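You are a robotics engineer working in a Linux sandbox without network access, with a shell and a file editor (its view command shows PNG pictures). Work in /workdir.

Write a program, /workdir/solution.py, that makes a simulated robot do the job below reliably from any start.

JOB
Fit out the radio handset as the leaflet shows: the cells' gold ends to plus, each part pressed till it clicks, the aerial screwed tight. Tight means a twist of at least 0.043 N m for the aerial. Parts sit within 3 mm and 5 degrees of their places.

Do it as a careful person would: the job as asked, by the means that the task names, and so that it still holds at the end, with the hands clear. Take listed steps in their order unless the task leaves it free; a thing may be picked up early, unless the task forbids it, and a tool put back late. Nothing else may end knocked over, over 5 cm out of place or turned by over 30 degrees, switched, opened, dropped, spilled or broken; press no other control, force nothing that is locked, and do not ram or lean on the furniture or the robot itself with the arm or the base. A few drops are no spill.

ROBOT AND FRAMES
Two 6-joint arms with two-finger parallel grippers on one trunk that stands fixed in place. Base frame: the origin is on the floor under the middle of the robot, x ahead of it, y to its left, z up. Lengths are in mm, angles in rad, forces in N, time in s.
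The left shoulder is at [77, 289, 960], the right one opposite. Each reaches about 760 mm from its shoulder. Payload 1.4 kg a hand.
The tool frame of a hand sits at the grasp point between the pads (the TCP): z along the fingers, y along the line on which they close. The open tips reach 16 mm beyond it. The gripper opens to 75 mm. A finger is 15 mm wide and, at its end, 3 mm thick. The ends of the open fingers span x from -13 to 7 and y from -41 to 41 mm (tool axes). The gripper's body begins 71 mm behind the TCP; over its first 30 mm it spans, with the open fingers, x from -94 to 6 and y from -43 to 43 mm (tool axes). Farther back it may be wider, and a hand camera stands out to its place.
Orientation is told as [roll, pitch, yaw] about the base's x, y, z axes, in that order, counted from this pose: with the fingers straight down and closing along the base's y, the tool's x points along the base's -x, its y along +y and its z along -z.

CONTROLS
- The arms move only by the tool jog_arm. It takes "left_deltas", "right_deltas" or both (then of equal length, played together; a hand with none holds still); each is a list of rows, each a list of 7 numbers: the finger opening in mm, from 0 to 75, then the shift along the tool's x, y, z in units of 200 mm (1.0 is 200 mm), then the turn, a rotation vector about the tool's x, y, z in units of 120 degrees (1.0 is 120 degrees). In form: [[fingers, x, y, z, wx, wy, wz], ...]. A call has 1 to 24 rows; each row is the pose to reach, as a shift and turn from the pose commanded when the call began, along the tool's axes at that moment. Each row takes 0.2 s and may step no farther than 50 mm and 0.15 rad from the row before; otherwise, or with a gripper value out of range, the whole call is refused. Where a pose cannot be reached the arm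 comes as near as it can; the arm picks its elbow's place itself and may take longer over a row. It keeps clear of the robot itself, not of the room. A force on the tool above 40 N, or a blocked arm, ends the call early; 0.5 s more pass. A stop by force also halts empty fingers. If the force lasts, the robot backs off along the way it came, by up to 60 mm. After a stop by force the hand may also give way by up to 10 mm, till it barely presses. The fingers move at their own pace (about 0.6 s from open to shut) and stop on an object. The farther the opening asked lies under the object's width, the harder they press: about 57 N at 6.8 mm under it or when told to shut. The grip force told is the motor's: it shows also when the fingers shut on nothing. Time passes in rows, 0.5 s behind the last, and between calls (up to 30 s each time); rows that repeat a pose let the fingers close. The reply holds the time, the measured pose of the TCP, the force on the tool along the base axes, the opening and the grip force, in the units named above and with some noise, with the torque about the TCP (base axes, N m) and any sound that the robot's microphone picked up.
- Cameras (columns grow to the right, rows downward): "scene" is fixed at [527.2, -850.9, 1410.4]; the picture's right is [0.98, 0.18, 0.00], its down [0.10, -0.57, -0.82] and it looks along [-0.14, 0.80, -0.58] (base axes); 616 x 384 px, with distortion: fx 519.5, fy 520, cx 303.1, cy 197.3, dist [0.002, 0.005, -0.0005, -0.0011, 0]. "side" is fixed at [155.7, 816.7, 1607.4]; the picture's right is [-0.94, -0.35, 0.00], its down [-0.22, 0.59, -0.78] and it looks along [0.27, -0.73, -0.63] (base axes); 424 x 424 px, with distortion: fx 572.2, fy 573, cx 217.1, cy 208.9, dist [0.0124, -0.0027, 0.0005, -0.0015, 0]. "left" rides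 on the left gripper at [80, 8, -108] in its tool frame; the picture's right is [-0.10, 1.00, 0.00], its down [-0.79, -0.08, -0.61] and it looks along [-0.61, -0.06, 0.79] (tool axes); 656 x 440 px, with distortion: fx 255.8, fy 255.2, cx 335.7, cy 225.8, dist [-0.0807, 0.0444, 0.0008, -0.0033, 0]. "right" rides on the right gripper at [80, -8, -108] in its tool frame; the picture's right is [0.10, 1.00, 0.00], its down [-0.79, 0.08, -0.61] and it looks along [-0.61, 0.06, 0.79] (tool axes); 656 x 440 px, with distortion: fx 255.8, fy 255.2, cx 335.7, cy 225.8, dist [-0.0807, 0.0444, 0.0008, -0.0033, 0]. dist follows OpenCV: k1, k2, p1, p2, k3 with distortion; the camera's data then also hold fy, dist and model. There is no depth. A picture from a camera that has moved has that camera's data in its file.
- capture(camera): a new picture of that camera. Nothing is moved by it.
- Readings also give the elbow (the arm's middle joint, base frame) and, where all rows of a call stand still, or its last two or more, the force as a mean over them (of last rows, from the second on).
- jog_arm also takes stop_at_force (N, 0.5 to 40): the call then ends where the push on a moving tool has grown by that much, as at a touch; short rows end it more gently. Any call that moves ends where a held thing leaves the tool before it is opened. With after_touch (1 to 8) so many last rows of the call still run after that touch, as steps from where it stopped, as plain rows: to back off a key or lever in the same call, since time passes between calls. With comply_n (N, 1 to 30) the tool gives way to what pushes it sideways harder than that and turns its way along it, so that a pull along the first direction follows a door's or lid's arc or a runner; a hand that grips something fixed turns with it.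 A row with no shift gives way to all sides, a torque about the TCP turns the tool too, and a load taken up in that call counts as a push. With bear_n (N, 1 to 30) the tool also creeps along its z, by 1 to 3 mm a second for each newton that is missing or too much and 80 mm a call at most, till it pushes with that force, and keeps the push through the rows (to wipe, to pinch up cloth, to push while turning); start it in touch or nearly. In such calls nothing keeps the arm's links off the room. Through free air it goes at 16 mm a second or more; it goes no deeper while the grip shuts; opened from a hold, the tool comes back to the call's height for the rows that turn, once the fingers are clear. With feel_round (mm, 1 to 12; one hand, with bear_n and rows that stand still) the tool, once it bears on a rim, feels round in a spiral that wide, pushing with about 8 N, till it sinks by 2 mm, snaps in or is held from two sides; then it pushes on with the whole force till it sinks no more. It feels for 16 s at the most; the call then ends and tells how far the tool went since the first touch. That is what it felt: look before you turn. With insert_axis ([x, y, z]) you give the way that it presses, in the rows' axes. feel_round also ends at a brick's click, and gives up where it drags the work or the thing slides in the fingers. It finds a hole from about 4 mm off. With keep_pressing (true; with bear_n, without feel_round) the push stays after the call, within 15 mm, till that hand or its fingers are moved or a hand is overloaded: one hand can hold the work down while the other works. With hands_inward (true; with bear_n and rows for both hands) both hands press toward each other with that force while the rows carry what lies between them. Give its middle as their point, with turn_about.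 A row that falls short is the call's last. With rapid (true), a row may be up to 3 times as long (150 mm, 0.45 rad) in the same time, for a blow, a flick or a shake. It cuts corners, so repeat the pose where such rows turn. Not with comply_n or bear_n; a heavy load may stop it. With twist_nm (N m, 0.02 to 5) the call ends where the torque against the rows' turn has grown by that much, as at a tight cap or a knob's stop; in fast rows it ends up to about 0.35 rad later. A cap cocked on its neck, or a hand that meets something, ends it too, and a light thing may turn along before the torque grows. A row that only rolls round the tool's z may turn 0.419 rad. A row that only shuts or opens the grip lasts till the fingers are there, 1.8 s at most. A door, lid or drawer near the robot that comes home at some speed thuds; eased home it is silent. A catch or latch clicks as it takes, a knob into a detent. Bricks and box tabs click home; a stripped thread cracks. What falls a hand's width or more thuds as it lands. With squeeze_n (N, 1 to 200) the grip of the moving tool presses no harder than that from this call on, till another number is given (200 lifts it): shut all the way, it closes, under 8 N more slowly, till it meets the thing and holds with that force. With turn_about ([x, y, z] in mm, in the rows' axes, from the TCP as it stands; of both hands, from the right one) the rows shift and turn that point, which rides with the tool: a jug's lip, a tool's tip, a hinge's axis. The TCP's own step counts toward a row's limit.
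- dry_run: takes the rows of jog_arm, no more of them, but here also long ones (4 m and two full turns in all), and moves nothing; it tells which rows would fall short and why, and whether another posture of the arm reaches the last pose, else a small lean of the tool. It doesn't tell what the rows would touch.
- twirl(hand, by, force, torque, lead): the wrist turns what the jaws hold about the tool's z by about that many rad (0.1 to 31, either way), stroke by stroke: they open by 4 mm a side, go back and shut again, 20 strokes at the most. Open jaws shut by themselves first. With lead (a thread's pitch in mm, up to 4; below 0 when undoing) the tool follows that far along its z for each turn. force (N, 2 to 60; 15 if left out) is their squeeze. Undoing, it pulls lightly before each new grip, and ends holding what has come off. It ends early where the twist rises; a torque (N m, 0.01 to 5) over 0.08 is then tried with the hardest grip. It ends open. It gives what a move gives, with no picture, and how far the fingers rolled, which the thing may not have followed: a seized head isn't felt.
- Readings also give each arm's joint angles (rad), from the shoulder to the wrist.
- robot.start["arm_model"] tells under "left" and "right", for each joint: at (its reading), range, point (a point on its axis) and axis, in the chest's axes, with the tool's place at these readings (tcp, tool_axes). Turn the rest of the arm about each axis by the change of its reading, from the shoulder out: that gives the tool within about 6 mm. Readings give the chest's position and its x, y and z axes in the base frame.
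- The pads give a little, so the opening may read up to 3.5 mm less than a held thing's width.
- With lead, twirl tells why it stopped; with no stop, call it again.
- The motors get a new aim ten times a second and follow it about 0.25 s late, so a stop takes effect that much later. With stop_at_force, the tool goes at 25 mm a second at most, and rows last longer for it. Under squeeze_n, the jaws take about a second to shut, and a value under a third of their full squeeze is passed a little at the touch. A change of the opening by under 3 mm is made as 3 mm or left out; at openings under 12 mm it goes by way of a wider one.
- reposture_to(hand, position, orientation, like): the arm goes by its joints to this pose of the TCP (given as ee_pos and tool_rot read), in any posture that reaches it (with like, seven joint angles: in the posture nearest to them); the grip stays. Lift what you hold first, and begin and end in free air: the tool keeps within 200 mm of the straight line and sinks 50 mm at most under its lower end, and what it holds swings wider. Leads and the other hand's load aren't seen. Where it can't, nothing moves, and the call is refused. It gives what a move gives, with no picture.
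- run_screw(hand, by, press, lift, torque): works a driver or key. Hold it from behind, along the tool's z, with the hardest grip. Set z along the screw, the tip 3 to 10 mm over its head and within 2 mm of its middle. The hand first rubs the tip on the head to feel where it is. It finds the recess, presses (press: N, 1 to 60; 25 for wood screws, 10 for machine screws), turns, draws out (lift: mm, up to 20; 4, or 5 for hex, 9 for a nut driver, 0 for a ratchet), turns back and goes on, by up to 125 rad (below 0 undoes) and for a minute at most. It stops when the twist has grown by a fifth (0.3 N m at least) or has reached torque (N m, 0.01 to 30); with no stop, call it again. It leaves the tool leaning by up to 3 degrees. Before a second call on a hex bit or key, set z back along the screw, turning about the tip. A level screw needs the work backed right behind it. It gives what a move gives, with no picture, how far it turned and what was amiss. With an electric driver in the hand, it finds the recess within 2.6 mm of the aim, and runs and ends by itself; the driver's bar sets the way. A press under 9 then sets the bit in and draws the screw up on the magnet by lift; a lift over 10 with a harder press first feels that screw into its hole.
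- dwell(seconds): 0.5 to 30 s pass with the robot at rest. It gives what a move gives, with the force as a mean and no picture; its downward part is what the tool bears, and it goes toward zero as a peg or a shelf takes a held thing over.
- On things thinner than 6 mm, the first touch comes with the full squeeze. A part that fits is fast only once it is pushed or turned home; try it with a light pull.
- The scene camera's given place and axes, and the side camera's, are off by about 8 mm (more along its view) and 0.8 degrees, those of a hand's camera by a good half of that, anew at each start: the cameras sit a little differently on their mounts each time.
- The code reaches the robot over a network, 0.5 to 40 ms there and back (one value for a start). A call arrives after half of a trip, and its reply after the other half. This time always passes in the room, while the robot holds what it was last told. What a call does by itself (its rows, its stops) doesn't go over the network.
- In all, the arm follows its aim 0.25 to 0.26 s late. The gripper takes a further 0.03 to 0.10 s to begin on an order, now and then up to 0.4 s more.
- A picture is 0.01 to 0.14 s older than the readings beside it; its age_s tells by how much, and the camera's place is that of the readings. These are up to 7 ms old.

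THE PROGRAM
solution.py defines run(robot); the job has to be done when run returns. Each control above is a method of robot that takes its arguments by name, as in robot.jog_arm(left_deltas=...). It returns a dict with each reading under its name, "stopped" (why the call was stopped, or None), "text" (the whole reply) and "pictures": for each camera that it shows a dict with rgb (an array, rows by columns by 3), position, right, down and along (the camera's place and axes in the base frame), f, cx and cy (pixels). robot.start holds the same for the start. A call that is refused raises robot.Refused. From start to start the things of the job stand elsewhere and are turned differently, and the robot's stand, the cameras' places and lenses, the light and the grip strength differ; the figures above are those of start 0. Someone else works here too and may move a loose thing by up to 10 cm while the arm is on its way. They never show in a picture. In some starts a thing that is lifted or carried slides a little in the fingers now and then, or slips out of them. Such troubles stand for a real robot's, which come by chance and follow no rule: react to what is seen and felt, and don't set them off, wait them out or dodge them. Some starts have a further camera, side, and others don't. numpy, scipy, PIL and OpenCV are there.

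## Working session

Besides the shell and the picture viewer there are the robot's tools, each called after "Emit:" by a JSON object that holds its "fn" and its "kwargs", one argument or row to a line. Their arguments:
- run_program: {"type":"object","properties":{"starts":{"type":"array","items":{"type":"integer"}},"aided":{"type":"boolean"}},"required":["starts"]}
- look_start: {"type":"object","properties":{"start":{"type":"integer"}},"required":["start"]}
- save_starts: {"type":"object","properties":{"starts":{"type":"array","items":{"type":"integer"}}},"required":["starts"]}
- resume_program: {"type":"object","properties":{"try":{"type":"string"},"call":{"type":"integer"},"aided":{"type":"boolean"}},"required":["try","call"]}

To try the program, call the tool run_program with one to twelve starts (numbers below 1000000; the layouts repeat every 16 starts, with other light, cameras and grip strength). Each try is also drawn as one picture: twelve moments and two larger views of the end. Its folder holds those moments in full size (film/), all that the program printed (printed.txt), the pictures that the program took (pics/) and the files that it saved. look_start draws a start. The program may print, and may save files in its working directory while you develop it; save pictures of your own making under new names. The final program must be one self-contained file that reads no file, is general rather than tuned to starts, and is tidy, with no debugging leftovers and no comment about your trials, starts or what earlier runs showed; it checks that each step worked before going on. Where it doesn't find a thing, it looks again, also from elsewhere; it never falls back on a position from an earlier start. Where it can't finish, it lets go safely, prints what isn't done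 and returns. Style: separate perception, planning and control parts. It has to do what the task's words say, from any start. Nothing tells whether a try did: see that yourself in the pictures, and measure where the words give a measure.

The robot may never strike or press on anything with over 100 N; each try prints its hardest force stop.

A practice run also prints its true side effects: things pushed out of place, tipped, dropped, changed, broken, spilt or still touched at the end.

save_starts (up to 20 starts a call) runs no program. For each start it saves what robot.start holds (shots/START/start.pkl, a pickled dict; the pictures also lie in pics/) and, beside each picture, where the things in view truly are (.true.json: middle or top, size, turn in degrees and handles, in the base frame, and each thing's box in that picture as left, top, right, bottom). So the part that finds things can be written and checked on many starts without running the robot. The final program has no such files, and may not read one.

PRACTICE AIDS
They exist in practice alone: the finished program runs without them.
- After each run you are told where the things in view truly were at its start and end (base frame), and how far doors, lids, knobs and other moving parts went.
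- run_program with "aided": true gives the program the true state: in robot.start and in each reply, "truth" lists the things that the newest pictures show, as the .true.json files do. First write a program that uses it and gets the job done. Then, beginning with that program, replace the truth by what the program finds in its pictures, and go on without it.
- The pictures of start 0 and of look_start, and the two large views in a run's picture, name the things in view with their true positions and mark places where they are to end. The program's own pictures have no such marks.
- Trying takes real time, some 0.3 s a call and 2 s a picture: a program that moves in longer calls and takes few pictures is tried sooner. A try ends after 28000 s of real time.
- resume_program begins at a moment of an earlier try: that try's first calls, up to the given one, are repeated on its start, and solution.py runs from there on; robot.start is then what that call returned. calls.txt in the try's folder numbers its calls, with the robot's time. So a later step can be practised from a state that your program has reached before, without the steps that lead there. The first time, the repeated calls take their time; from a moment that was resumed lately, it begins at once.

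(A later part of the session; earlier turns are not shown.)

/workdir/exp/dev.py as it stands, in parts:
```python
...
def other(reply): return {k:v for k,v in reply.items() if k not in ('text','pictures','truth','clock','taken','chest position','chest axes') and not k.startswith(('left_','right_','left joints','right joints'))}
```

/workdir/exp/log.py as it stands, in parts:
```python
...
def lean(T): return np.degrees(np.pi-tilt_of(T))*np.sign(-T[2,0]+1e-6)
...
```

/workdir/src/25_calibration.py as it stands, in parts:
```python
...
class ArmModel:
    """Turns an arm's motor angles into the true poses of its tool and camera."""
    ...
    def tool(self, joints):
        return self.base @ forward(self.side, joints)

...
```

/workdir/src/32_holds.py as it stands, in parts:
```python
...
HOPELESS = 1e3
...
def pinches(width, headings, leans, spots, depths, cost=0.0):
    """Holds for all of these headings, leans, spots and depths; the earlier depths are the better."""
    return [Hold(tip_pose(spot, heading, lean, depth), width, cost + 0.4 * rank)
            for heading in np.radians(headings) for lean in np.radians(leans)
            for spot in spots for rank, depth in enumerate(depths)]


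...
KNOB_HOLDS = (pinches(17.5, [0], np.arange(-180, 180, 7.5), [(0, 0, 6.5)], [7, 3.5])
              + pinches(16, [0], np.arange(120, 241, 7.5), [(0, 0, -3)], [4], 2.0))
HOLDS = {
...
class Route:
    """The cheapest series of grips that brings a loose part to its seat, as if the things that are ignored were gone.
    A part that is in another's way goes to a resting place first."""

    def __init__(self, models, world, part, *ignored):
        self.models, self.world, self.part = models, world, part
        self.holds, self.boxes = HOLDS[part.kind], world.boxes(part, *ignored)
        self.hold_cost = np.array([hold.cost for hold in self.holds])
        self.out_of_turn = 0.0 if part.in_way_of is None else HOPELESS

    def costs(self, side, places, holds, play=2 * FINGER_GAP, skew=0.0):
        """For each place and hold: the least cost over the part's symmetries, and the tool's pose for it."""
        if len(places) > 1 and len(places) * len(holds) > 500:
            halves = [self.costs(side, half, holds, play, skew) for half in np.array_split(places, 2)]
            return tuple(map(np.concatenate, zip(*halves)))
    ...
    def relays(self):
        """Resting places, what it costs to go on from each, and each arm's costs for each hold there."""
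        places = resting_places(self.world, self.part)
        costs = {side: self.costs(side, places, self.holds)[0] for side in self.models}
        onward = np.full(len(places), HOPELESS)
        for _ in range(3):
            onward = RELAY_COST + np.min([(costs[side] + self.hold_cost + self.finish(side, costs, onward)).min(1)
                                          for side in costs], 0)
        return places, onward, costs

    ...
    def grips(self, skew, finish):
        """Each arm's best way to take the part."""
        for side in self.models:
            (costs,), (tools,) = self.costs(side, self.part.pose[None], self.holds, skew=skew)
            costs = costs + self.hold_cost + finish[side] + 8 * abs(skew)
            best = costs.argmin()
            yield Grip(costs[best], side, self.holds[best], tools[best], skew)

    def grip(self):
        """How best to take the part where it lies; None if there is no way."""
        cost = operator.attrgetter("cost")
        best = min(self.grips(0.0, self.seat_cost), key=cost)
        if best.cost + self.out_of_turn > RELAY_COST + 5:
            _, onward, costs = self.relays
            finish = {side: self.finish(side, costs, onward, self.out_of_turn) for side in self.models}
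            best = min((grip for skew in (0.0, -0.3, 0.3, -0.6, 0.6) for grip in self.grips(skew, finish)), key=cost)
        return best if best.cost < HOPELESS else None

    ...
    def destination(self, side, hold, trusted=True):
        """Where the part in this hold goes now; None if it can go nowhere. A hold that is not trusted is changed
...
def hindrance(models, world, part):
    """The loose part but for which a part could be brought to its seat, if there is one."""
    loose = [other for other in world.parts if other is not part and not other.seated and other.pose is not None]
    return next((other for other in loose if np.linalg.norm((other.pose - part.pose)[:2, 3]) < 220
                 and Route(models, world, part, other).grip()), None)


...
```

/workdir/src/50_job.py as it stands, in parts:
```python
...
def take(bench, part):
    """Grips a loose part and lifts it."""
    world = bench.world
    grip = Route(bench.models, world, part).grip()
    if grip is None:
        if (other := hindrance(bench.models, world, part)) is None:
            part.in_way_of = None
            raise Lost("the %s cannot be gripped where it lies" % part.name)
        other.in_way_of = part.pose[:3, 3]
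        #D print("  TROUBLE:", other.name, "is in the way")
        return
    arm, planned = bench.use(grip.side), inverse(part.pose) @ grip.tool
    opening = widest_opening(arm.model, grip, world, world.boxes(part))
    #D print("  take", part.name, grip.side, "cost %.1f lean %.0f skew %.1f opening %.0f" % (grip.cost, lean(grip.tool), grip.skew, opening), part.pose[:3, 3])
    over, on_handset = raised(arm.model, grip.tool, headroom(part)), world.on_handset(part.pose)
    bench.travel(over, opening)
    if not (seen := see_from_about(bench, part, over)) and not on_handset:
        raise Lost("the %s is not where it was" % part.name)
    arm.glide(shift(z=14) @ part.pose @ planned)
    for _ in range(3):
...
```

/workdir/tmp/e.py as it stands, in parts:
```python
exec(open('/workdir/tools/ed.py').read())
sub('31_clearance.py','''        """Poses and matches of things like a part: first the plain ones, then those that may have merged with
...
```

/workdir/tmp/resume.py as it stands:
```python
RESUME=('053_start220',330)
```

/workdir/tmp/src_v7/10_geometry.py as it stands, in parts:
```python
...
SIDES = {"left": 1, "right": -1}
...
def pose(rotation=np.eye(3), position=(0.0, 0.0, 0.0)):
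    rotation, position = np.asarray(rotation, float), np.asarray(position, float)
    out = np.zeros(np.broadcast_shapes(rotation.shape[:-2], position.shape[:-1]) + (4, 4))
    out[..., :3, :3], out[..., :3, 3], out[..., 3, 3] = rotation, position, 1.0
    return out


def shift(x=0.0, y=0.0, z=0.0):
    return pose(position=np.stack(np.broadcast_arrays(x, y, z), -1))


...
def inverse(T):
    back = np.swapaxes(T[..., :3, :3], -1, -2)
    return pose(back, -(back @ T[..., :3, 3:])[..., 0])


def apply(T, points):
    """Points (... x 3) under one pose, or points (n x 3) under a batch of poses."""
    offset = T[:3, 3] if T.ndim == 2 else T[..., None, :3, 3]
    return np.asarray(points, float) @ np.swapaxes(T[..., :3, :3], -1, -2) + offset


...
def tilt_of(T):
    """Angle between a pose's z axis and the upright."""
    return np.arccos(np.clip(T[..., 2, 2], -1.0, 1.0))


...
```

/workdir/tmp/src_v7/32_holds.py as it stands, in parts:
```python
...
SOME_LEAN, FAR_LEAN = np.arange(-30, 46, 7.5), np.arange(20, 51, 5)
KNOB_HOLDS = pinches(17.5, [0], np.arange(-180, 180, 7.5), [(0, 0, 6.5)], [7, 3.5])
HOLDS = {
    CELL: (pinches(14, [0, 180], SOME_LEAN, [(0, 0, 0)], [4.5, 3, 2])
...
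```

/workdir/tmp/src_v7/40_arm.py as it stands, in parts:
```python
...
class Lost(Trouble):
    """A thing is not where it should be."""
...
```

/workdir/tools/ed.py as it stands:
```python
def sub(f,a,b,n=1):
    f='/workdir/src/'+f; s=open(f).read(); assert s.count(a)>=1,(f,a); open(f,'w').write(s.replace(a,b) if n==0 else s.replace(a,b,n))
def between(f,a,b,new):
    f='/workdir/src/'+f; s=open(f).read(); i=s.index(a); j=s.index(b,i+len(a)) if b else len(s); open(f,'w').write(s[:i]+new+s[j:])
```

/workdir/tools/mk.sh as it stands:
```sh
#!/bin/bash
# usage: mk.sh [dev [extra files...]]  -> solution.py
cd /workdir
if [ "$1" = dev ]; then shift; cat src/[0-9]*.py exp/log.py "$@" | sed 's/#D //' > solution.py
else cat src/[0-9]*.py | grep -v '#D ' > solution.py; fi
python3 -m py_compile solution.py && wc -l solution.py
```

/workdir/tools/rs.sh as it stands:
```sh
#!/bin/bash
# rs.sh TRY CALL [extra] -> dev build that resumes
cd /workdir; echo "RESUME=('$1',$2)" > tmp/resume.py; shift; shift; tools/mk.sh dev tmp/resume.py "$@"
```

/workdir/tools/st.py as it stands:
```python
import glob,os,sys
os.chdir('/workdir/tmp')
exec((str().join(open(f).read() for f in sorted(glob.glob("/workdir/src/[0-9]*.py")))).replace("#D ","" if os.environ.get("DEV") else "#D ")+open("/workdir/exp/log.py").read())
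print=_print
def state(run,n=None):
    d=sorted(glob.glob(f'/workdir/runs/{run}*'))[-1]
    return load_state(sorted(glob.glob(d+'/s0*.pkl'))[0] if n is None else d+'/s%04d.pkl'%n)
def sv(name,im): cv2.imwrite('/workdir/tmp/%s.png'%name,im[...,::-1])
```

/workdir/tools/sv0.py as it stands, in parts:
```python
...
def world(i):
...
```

```bash
cd /workdir && sed -i 's/np.arange(120, 241, 7.5), \[(0, 0, -3)\], \[4\], 2.0/np.r_[120:143:4, 240:217:-4], [(0, 0, -5)], [3, 0], 2.0/' src/32_holds.py && cat > tmp/t.py <<'E'
exec(open('/workdir/tools/st.py').read())
b=state('053_start220',450); p=b.world.parts[5]; print((inverse(b.world.handset)@p.pose)[:3,3])
P=p.pose.copy()
for pos in (P[:3,3],[400,-50,750.1],[520,150,750.1],[620,50,750.1],[300,250,750.1],apply(b.world.handset,(55,35,40.1))):
  p.pose=pose(P[:3,:3],pos); print(pos)
  for i in range(5):
    t=time.time(); r=Route(b.models,b.world,p); g=r.grip()
    if g is None:
        for s in SIDES:
            c=r.costs(s,p.pose[None],r.holds)[0][0]; print(s,[(h.width,round(lean(h.tool)),round(float(k),1)) for h,k in zip(r.holds,c) if k<1000])
            c=r.relays[2][s].min(0); print('  rest',[(h.width,round(lean(h.tool)),round(float(k),1)) for h,k in zip(r.holds,c) if k<1000 and h.width==16])
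        break
    goal=r.destination(g.side,g.hold._replace(tool=inverse(p.pose)@g.tool))
    print(g.side,'%.1f'%g.cost,g.hold.width,'lean %.0f'%lean(g.tool),'->',goal.rest is None,'lean %.0f'%lean(goal.tool),goal.tool[:3,3],'%.1fs'%(time.time()-t))
    if goal.rest is None: break
    p.pose=goal.rest; print('  tilt',np.degrees(tilt_of(p.pose)))
E
python3 tmp/t.py
```

```text
[ 45.5 -43.7  39.6]
[280.4  95.1 779.6]
right 16.7 16 lean 59 -> False lean -36 [ 360.0 -135.6  759.8] 3.8s
  tilt 84.27042204869176
right 3.3 17.5 lean 47 -> True lean -38 [291.9  53.4 809.3] 0.1s
[400, -50, 750.1]
left [(17.5, 180, 2.0), (16, 140, 1.5), (16, 140, 1.6), (16, -128, 1.9), (16, -128, 1.9), (16, -132, 1.7), (16, -132, 1.7), (16, -136, 1.4), (16, -136, 1.4), (16, -140, 1.2), (16, -140, 1.2)]
  rest [(16, 120, 0.9), (16, 120, 0.9), (16, 124, 1.1), (16, 124, 1.1), (16, 128, 1.5), (16, 128, 1.3), (16, 132, 1.6), (16, 132, 1.6), (16, 136, 2.0), (16, -120, 1.2), (16, -120, 1.2)]
right [(17.5, 180, 1.8), (16, -128, 1.7), (16, -128, 1.7), (16, -132, 1.5), (16, -132, 1.5), (16, -136, 1.3), (16, -136, 1.3), (16, -140, 1.1), (16, -140, 1.1)]
  rest [(16, 120, 0.9), (16, 120, 0.9), (16, 124, 1.1), (16, 124, 1.1), (16, 128, 1.3), (16, 128, 1.3), (16, 132, 1.4), (16, 132, 1.4), (16, 136, 1.9), (16, -120, 1.0), (16, -120, 1.0)]
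[520, 150, 750.1]
left [(17.5, 180, 1.7), (16, 140, 1.3), (16, 140, 1.3), (16, -128, 1.7), (16, -128, 1.7), (16, -132, 1.5), (16, -132, 1.5), (16, -136, 1.3), (16, -136, 1.3), (16, -140, 1.2), (16, -140, 1.2)]
  rest [(16, 120, 0.9), (16, 120, 0.9), (16, 124, 1.1), (16, 124, 1.1), (16, 128, 1.5), (16, 128, 1.3), (16, 132, 1.6), (16, 132, 1.6), (16, 136, 2.0), (16, -120, 1.2), (16, -120, 1.2)]
right [(16, -128, 1.7), (16, -128, 1.7), (16, -132, 1.6), (16, -132, 1.6), (16, -136, 1.5), (16, -136, 1.5), (16, -140, 1.7), (16, -140, 1.6)]
  rest [(16, 120, 0.9), (16, 120, 0.9), (16, 124, 1.1), (16, 124, 1.1), (16, 128, 1.3), (16, 128, 1.3), (16, 132, 1.4), (16, 132, 1.4), (16, 136, 1.9), (16, -120, 1.0), (16, -120, 1.0)]
[620, 50, 750.1]
left [(16, 140, 2.9), (16, 140, 2.8), (16, -128, 1.7), (16, -128, 1.7), (16, -132, 1.6), (16, -132, 1.6), (16, -136, 1.4), (16, -136, 1.4), (16, -140, 1.3), (16, -140, 1.3)]
  rest [(16, 120, 0.9), (16, 120, 0.9), (16, 124, 1.1), (16, 124, 1.1), (16, 128, 1.5), (16, 128, 1.3), (16, 132, 1.6), (16, 132, 1.6), (16, 136, 2.0), (16, -120, 1.2), (16, -120, 1.2)]
right [(16, -128, 1.8), (16, -128, 1.8), (16, -132, 1.7), (16, -132, 1.7), (16, -136, 1.8), (16, -136, 1.7)]
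  rest [(16, 120, 0.9), (16, 120, 0.9), (16, 124, 1.1), (16, 124, 1.1), (16, 128, 1.3), (16, 128, 1.3), (16, 132, 1.4), (16, 132, 1.4), (16, 136, 1.9), (16, -120, 1.0), (16, -120, 1.0)]
[300, 250, 750.1]
left 19.1 16 lean -43 -> False lean 52 [ 322.2 -178.6  757.6] 2.9s
  tilt 84.27042204869176
right 3.9 17.5 lean 32 -> True lean -52 [292.9  52.3 807.6] 0.1s
[316.1  24.3 780.1]
right 14.8 16 lean 59 -> False lean -36 [ 360.0 -137.4  757.3] 3.8s
  tilt 84.27042204869176
right 3.3 17.5 lean 47 -> True lean -38 [291.9  53.4 809.3] 0.1s
```

```bash
cd /workdir && python3 - <<'E'
exec(open('tools/ed.py').read())
sub('32_holds.py','np.r_[120:143:4, 240:217:-4], [(0, 0, -5)], [3, 0], 2.0','np.r_[120:141:4, -140:-119:4], [(0, 0, -5)], [3], 2.0')
sub('32_holds.py','''    A part that is in another's way goes to a resting place first."""

    def __init__(self, models, world, part, *ignored):
        self.models, self.world, self.part = models, world, part
''','''    A part that is in another's way goes to a resting place first; it may be let go with a gap of so many mm there."""

    def __init__(self, models, world, part, *ignored, gap=0.0):
        self.models, self.world, self.part, self.gap = models, world, part, gap
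''')
sub('32_holds.py','''        costs = {side: self.costs(side, places, self.holds)[0] for side in self.models}
''','''        costs = {side: self.costs(side, shift(z=self.gap) @ places, self.holds)[0] for side in self.models}
''')
sub('50_job.py','''    if grip is None:
        if (other := hindrance(bench.models, world, part)) is None:
            part.in_way_of = None
            raise Lost("the %s cannot be gripped where it lies" % part.name)
        other.in_way_of = part.pose[:3, 3]
        #D print("  TROUBLE:", other.name, "is in the way")
        return
''','''    if grip is None and (other := hindrance(bench.models, world, part)):
        other.in_way_of = part.pose[:3, 3]
        #D print("  TROUBLE:", other.name, "is in the way")
        return
    if (grip := grip or Route(bench.models, world, part, gap=9.0).grip()) is None:
        part.in_way_of = None
        raise Lost("the %s cannot be gripped where it lies" % part.name)
''')
E
sed -i 's/r=Route(b.models,b.world,p); g=r.grip()/r=Route(b.models,b.world,p); g=r.grip() or Route(b.models,b.world,p,gap=9.).grip()/' tmp/t.py; python3 tmp/t.py; tools/mk.sh dev
```

```text
[ 45.5 -43.7  39.6]
[280.4  95.1 779.6]
right 15.4 16 lean 55 -> False lean -40 [ 319.4 -180.6  760.8] 6.4s
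  tilt 84.27042204869176
right 3.9 17.5 lean 32 -> True lean -52 [292.9  52.3 807.6] 0.1s
[400, -50, 750.1]
left [(17.5, 180, 2.0), (16, 140, 1.5), (16, -140, 1.2), (16, -136, 1.4), (16, -132, 1.7), (16, -128, 1.9)]
  rest [(16, 120, 0.9), (16, 124, 1.1), (16, 128, 1.5), (16, 132, 1.6), (16, -120, 1.2)]
right [(17.5, 180, 1.8), (16, -140, 1.1), (16, -136, 1.3), (16, -132, 1.5), (16, -128, 1.7)]
  rest [(16, 120, 0.9), (16, 124, 1.1), (16, 128, 1.3), (16, 132, 1.4), (16, -120, 1.0)]
[520, 150, 750.1]
left [(17.5, 180, 1.7), (16, 140, 1.3), (16, -140, 1.2), (16, -136, 1.3), (16, -132, 1.5), (16, -128, 1.7)]
  rest [(16, 120, 0.9), (16, 124, 1.1), (16, 128, 1.5), (16, 132, 1.6), (16, -120, 1.2)]
right [(16, -140, 1.7), (16, -136, 1.5), (16, -132, 1.6), (16, -128, 1.7)]
  rest [(16, 120, 0.9), (16, 124, 1.1), (16, 128, 1.3), (16, 132, 1.4), (16, -120, 1.0)]
[620, 50, 750.1]
left [(16, 140, 2.9), (16, -140, 1.3), (16, -136, 1.4), (16, -132, 1.6), (16, -128, 1.7)]
  rest [(16, 120, 0.9), (16, 124, 1.1), (16, 128, 1.5), (16, 132, 1.6), (16, -120, 1.2)]
right [(16, -136, 1.8), (16, -132, 1.7), (16, -128, 1.8)]
  rest [(16, 120, 0.9), (16, 124, 1.1), (16, 128, 1.3), (16, 132, 1.4), (16, -120, 1.0)]
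[300, 250, 750.1]
left [(17.5, 180, 1.7), (16, 140, 1.3), (16, -140, 1.3), (16, -136, 1.5), (16, -132, 1.6), (16, -128, 1.9)]
  rest [(16, 120, 0.9), (16, 124, 1.1), (16, 128, 1.5), (16, 132, 1.6), (16, -120, 1.2)]
right [(16, -140, 1.2), (16, -136, 1.4), (16, -132, 1.5), (16, -128, 1.7)]
  rest [(16, 120, 0.9), (16, 124, 1.1), (16, 128, 1.3), (16, 132, 1.4), (16, -120, 1.0)]
[316.1  24.3 780.1]
right 14.8 16 lean 59 -> False lean -36 [ 360.0 -137.4  757.3] 3.1s
  tilt 84.27042204869176
right 3.3 17.5 lean 47 -> True lean -38 [291.9  53.4 809.3] 0.1s
2588 solution.py
```

```bash
cd /workdir && cp tmp/src_v7/32_holds.py src/32_holds.py && python3 - <<'E'
exec(open('tools/ed.py').read())
sub('32_holds.py','''KNOB_HOLDS = pinches(17.5, [0], np.arange(-180, 180, 7.5), [(0, 0, 6.5)], [7, 3.5])
''','''KNOB_HOLDS = (pinches(17.5, [0], np.arange(-150, 151, 7.5), [(0, 0, 6.5)], [7, 3.5])
              + pinches(16, [0], [-136, -128, 128, 136, 144], [(0, 0, -5)], [3], 2.0))
''')
sub('32_holds.py','''key=cost)
        return best if best.cost < HOPELESS else None
''','''key=cost)
        if best.cost >= HOPELESS and self.holds is KNOB_HOLDS and tilt_of(self.part.pose) > 2.5:
            # a knob that stands on its head can only be laid down aslant
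            best = min(self.grips(0.0, dict.fromkeys(SIDES, 0.0)), key=cost)
        return best if best.cost < HOPELESS else None
''')
between('50_job.py','    if grip is None and (other','    arm, planned =','''    if grip is None:
        if (other := hindrance(bench.models, world, part)) is None:
            part.in_way_of = None
            raise Lost("the %s cannot be gripped where it lies" % part.name)
        other.in_way_of = part.pose[:3, 3]
        #D print("  TROUBLE:", other.name, "is in the way")
        return
''')
E
sed -i 's/ or Route(b.models,b.world,p,gap=9.).grip()//' tmp/t.py; python3 tmp/t.py; diff tmp/src_v7/50_job.py src/50_job.py; tools/mk.sh dev
```

```text
[ 45.5 -43.7  39.6]
[280.4  95.1 779.6]
right 3.9 16 lean 43 -> False lean -35 [ 360.0 -137.6  761.2] 2.9s
  tilt 84.27042204869176
right 3.3 17.5 lean 47 -> True lean -38 [291.9  53.4 809.3] 0.1s
[400, -50, 750.1]
right 3.3 16 lean 43 -> False lean -35 [ 360.0 -137.6  761.2] 2.7s
  tilt 84.27042204869176
right 3.3 17.5 lean 47 -> True lean -37 [291.9  53.4 809.3] 0.1s
[520, 150, 750.1]
left 3.1 16 lean -37 -> False lean 54 [ 320.3 -179.7  765.4] 2.5s
  tilt 84.27042204869176
right 3.9 17.5 lean 32 -> True lean -52 [292.9  52.3 807.6] 0.1s
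[620, 50, 750.1]
left 3.4 16 lean 45 -> False lean -35 [ 318.7 -181.3  761.2] 2.3s
  tilt 84.27042204869176
right 3.9 17.5 lean 32 -> True lean -53 [292.9  52.3 807.6] 0.1s
[300, 250, 750.1]
left 3.1 16 lean -37 -> False lean 54 [ 320.3 -179.7  765.4] 2.5s
  tilt 84.27042204869176
right 3.9 17.5 lean 32 -> True lean -52 [292.9  52.3 807.6] 0.1s
[316.1  24.3 780.1]
right 15.1 16 lean -51 -> False lean 44 [ 350.8 -159.2  757.0] 2.5s
  tilt 84.27042204869176
left 3.9 17.5 lean 47 -> True lean -37 [284.8  52.9 809.3] 0.1s
187a188,192
>     def press(force):
>         if arm.clicks == clicks:
>             arm.push(foot_of(part.kind, seat, load.held), force, np.clip(offset()[2], 0, 5))
>             #D show(force)
> 
204a210,212
>         if entered and part.kind is not AERIAL:
>             press(PRESSES[0])
>             entered = offset()[2] < part.entered - 2
215,218c223,224
<         for force in PRESSES:
<             if arm.clicks == clicks:
<                 arm.push(foot, force, np.clip(offset()[2], 0, 5))
<                 #D show(force)
---
>         for force in PRESSES[1:]:
>             press(force)
2591 solution.py
```

```bash
cd /workdir && cat > tmp/h.py <<'E'

def hook(b):
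    for s,a in b.arms.items():
        e=a.model.errors.copy(); e[1]-=0.0068; e[2]-=0.0005; a.model=ArmModel(s,a.model.told_mount,e)
E
tools/rs.sh 053_start220 450 tmp/h.py
```

```text
2596 solution.py
```

Emit:
{"fn": "resume_program", "kwargs": {
  "try": "053_start220",
  "call": 450
}}

```text
start 220: the program ran to its end; ended at 1465 s after 300 calls; force stops 0; side effects: none; picture: runs/055_start220/film.png
truly, at the start (base frame, mm): radio handset middle [345.0, 84.0, 767.0], turned -147.0 degrees; green cell middle [466.0, -95.0, 747.0], turned 112.0 degrees; green cell middle [300.0, -202.0, 747.0], turned -60.0 degrees; cell cover middle [521.0, 26.0, 752.0], turned -53.0 degrees; crystal middle [550.0, 187.0, 744.0], turned -166.0 degrees; red stick knob middle [538.0, 143.0, 750.0], turned 30.0 degrees; blue stick knob middle [620.0, 81.0, 750.0], turned 153.0 degrees; aerial middle [293.0, -89.0, 798.0], turned -137.0 degrees; cell holder middle [257.0, -51.0, 750.0], turned -137.0 degrees; black two-by-two sloped brick middle [127.0, -163.0, 752.0], turned 49.0 degrees; black two-by-two sloped brick middle [180.0, -216.0, 752.0], turned 52.0 degrees; red two-by-two sloped brick middle [233.0, -269.0, 752.0], turned -135.0 degrees; red two-by-two sloped brick middle [117.0, -279.0, 752.0], turned 47.0 degrees; grey two-by-four building plate middle [170.0, -332.0, 745.0], turned -127.0 degrees; leaflet middle [614.0, -150.0, 873.0], turned -137.0 degrees
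truly, at the end (base frame, mm): radio handset middle [346.0, 84.0, 767.0], turned -146.0 degrees; cell cover middle [334.0, 101.0, 782.0], turned 34.0 degrees; crystal middle [402.0, 72.0, 782.0], turned 34.0 degrees; red stick knob middle [391.0, 124.0, 794.0], turned -45.0 degrees; blue stick knob middle [291.0, 57.0, 794.0], turned -66.0 degrees; aerial middle [368.0, 51.0, 825.0], turned -63.0 degrees; red two-by-two sloped brick middle [233.0, -269.0, 752.0], turned -135.0 degrees; grey two-by-four building plate middle [170.0, -332.0, 745.0], turned -127.0 degrees; black two-by-two sloped brick middle [180.0, -216.0, 752.0], turned 52.0 degrees; leaflet middle [201.0, -568.0, 873.0], turned -135.0 degrees; red two-by-two sloped brick middle [117.0, -279.0, 752.0], turned 47.0 degrees; black two-by-two sloped brick middle [127.0, -163.0, 752.0], turned 49.0 degrees; leaflet middle [614.0, -150.0, 873.0], turned -137.0 degrees; cell holder middle [257.0, -50.0, 750.0], turned -137.0 degrees
truly, parts that move: toy wheel turns from 0 (shut) to 360 (open) degrees: 0 at the start, 0 to 0 on the way, 0 at the end
  TROUBLE the fingers did not close squarely on the blue knob clock 882.0
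  look round 0
The handset is fitted out.
```

```bash
cd /workdir && grep -v 'held False\|handset moved\|path\| trim \|fits\|\[d' runs/055_start220/log.txt | cut -c1-200 | head -70; tools/mk.sh dev
```

```text
FITTED first cell clock 855.1
FITTED second cell clock 855.1
FITTED cover clock 855.1
FITTED crystal clock 855.1
FITTED red knob clock 855.1
  @450 
  take blue knob right cost 3.9 lean 43 skew 0.0 opening 28 [280.4  95.1 779.6]
    part [-1.8 -0.3 -0.0  0.0  0.0 -4.3]
   STOP [[1134, 428, 2143, -172, 1738, 180], [1136, 439, 2148, -189, 1749, 192], [1139, 450, 2152, -204, 1759, 203], [1141, 460, 2156, -218, 1768, 213], [1143, 469, 2159, -230, 1776, 222], [1144, 476,
   STOP [[1142, 442, 2173, -243, 1773, 190], [1154, 475, 2209, -323, 1816, 210], [1154, 475, 2209, -323, 1816, 210], [1143, 455, 2186, -302, 1797, 201], [1138, 472, 2175, -294, 1787, 209], [1133, 488,
   STOP [[1139, 498, 2176, -296, 1787, 222], [1154, 475, 2209, -323, 1816, 210], [1154, 475, 2209, -323, 1816, 210], [1143, 455, 2186, -302, 1797, 201], [1138, 472, 2176, -294, 1788, 210], [1133, 489,
   STOP [[1139, 499, 2177, -297, 1788, 223], [1153, 475, 2209, -323, 1816, 210], [1153, 475, 2209, -323, 1816, 210], [1143, 455, 2186, -302, 1797, 201], [1138, 473, 2176, -295, 1788, 210], [1133, 490,
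   STOP [[1139, 500, 2178, -298, 1789, 224], [1153, 475, 2209, -323, 1816, 210], [1153, 475, 2209, -323, 1816, 210], [1143, 455, 2186, -302, 1797, 201], [1138, 473, 2176, -295, 1789, 211], [1133, 491,
    part [-1.0  0.5 -0.0  0.0  0.0 -0.0]
   STOP [[1144, 443, 2179, -263, 1783, 193], [1157, 475, 2209, -322, 1818, 213], [1157, 475, 2209, -322, 1818, 213], [1145, 456, 2185, -301, 1798, 204], [1141, 474, 2176, -295, 1791, 214], [1136, 492,
   STOP [[1141, 502, 2179, -299, 1793, 229], [1156, 475, 2209, -322, 1818, 212], [1156, 475, 2209, -322, 1818, 212], [1145, 456, 2185, -301, 1798, 204], [1141, 474, 2176, -295, 1791, 214], [1136, 493,
   STOP [[1141, 503, 2178, -300, 1794, 229], [1156, 475, 2209, -322, 1818, 212], [1156, 475, 2209, -322, 1818, 212], [1145, 456, 2185, -301, 1798, 204], [1141, 475, 2175, -296, 1791, 215], [1136, 494,
   STOP [[1141, 504, 2177, -301, 1794, 230], [1156, 475, 2209, -322, 1818, 212], [1156, 475, 2209, -322, 1818, 212], [1145, 456, 2185, -301, 1798, 204], [1141, 475, 2175, -296, 1792, 215], [1136, 495,
    part [-0.1  0.2 -0.0 -0.0  0.0  0.3]
   STOP [[1145, 448, 2187, -282, 1791, 195], [1155, 475, 2209, -323, 1814, 207], [1155, 475, 2209, -323, 1814, 207], [1144, 456, 2185, -302, 1794, 199], [1140, 476, 2174, -298, 1788, 211], [1135, 497,
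   STOP [[1140, 506, 2175, -304, 1791, 228], [1155, 475, 2209, -323, 1814, 207], [1155, 475, 2209, -323, 1814, 207], [1144, 456, 2185, -302, 1794, 199], [1140, 477, 2174, -298, 1788, 212], [1135, 498,
   STOP [[1140, 507, 2174, -305, 1791, 229], [1155, 475, 2209, -323, 1813, 207], [1155, 475, 2209, -323, 1813, 207], [1144, 456, 2185, -302, 1794, 199], [1139, 477, 2174, -299, 1787, 212], [1134, 499,
   STOP [[1140, 508, 2174, -306, 1790, 230], [1155, 475, 2209, -323, 1813, 207], [1155, 475, 2209, -323, 1813, 207], [1144, 456, 2185, -302, 1794, 199], [1139, 478, 2173, -299, 1787, 213], [1134, 500,
    part [ 0.2  0.1  0.0  0.0  0.0 -0.1]
    width 0.0 of 16.0 [-19.6  -1.0 -17.6  -0.0  -2.3  -2.1]
  TROUBLE the fingers did not close squarely on the blue knob clock 882.0
  @477 
  look round 0
  found blue knob [279.9  95.0 779.7] tilt 178 0.71
  found aerial [290.9 -89.2 798.1] tilt 0 0.99
  @506 
  take blue knob right cost 6.3 lean 42 skew 0.0 opening 28 [279.9  95.0 779.7]
    part [-0.6 -0.8 -0.0  0.0  0.0  0.9]
    part None
    part [ 0.3  0.4  0.0 -0.0 -0.1  0.7]
    part [-0.4 -1.0 -0.2 -0.0  0.0 -0.2]
    width 13.0 of 16.0 [-5.0 -5.6 -2.3  1.2 -0.3  0.5]
    pull None [ 0.3 -2.4 19.6] [-1.7 -0.3 -3.4]
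  @531 
  deliver blue knob relay lean -35 [ 359.9 -132.9  760.0] cost 411
  @540 
  take blue knob right cost 3.3 lean 47 skew 0.0 opening 38 [ 362.1 -148.6  748.2]
    part [ 1.6  4.4 -0.0 -0.1  0.0  1.2]
    part None
    width 16.9 of 17.5 [-0.7 -1.4  0.3 -0.0 -0.5  0.0]
  @552 
  deliver blue knob seat lean -37 [291.2  53.5 808.6] cost 2
    held None [0.0 0.0 0.0] [0.0 0.0 0.0] w 16.9
    held None [0.0 0.0 0.0] [0.0 0.0 0.0] w 16.9
    trimmed [-2.5 -0.2 16.1] [-0.4  0.2 -0.4] [-2.2 -1.7  0.1] w 16.9 
    lowered [-0.0  0.4  7.0] [-0.4 -0.7 -0.4] [-3.9 -0.7  1.1] w 16.9 
    sunk [-0.3 -0.7  2.9] [-0.3 -0.5 -0.4] [0.4 0.1 4.2] w 16.9 
    try [0.0 0.0] sight [-0.8 -0.6] height 2.9
    10 [0.3 0.7 0.4] [ 0.4 -0.6 -0.3] [0.4 0.6 8.9] w 16.9 
    16 [ 0.6  1.8 -1.1] [ 0.8 -0.6 -0.2] [ 1.8  0.3 14.3] w 16.9 
    22 [ 1.4  1.8 -3.2] [ 1.1 -0.7 -0.1] [-3.2 -1.6 20.7] w 16.9 snap
FITTED blue knob clock 1075.2
  @577 
  take aerial left cost 2.3 lean 23 skew 0.0 opening 34 [290.9 -89.2 798.1]
    part [0.3 0.2 0.1 0.0 0.1 0.8]
    part [-0.4 -0.4  0.0  0.0 -0.0 -0.3]
    width 13.2 of 14.5 [-0.4  0.6 -1.4 -0.1 -0.1 -0.2]
  @587 
  deliver aerial seat lean 23 [363.9  58.0 810.6] cost 1
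    trimmed [-0.5  3.3 16.0] [ 0.1 -0.2 -0.1] [-1.7  1.9  0.2] w 13.2 
    lowered [ 0.7 -0.2  5.7] [-1.2 -0.5 -0.0] [-1.7  1.6  0.5] w 13.2 
    sunk [1.5 0.3 3.1] [-1.2 -0.7  0.1] [-0.5  0.8  8.0] w 13.3 
    try [0.0 0.0] sight [-0.9  0.5] height 3.1
  @615 
  screw right angle 97 lean 28
2591 solution.py
```

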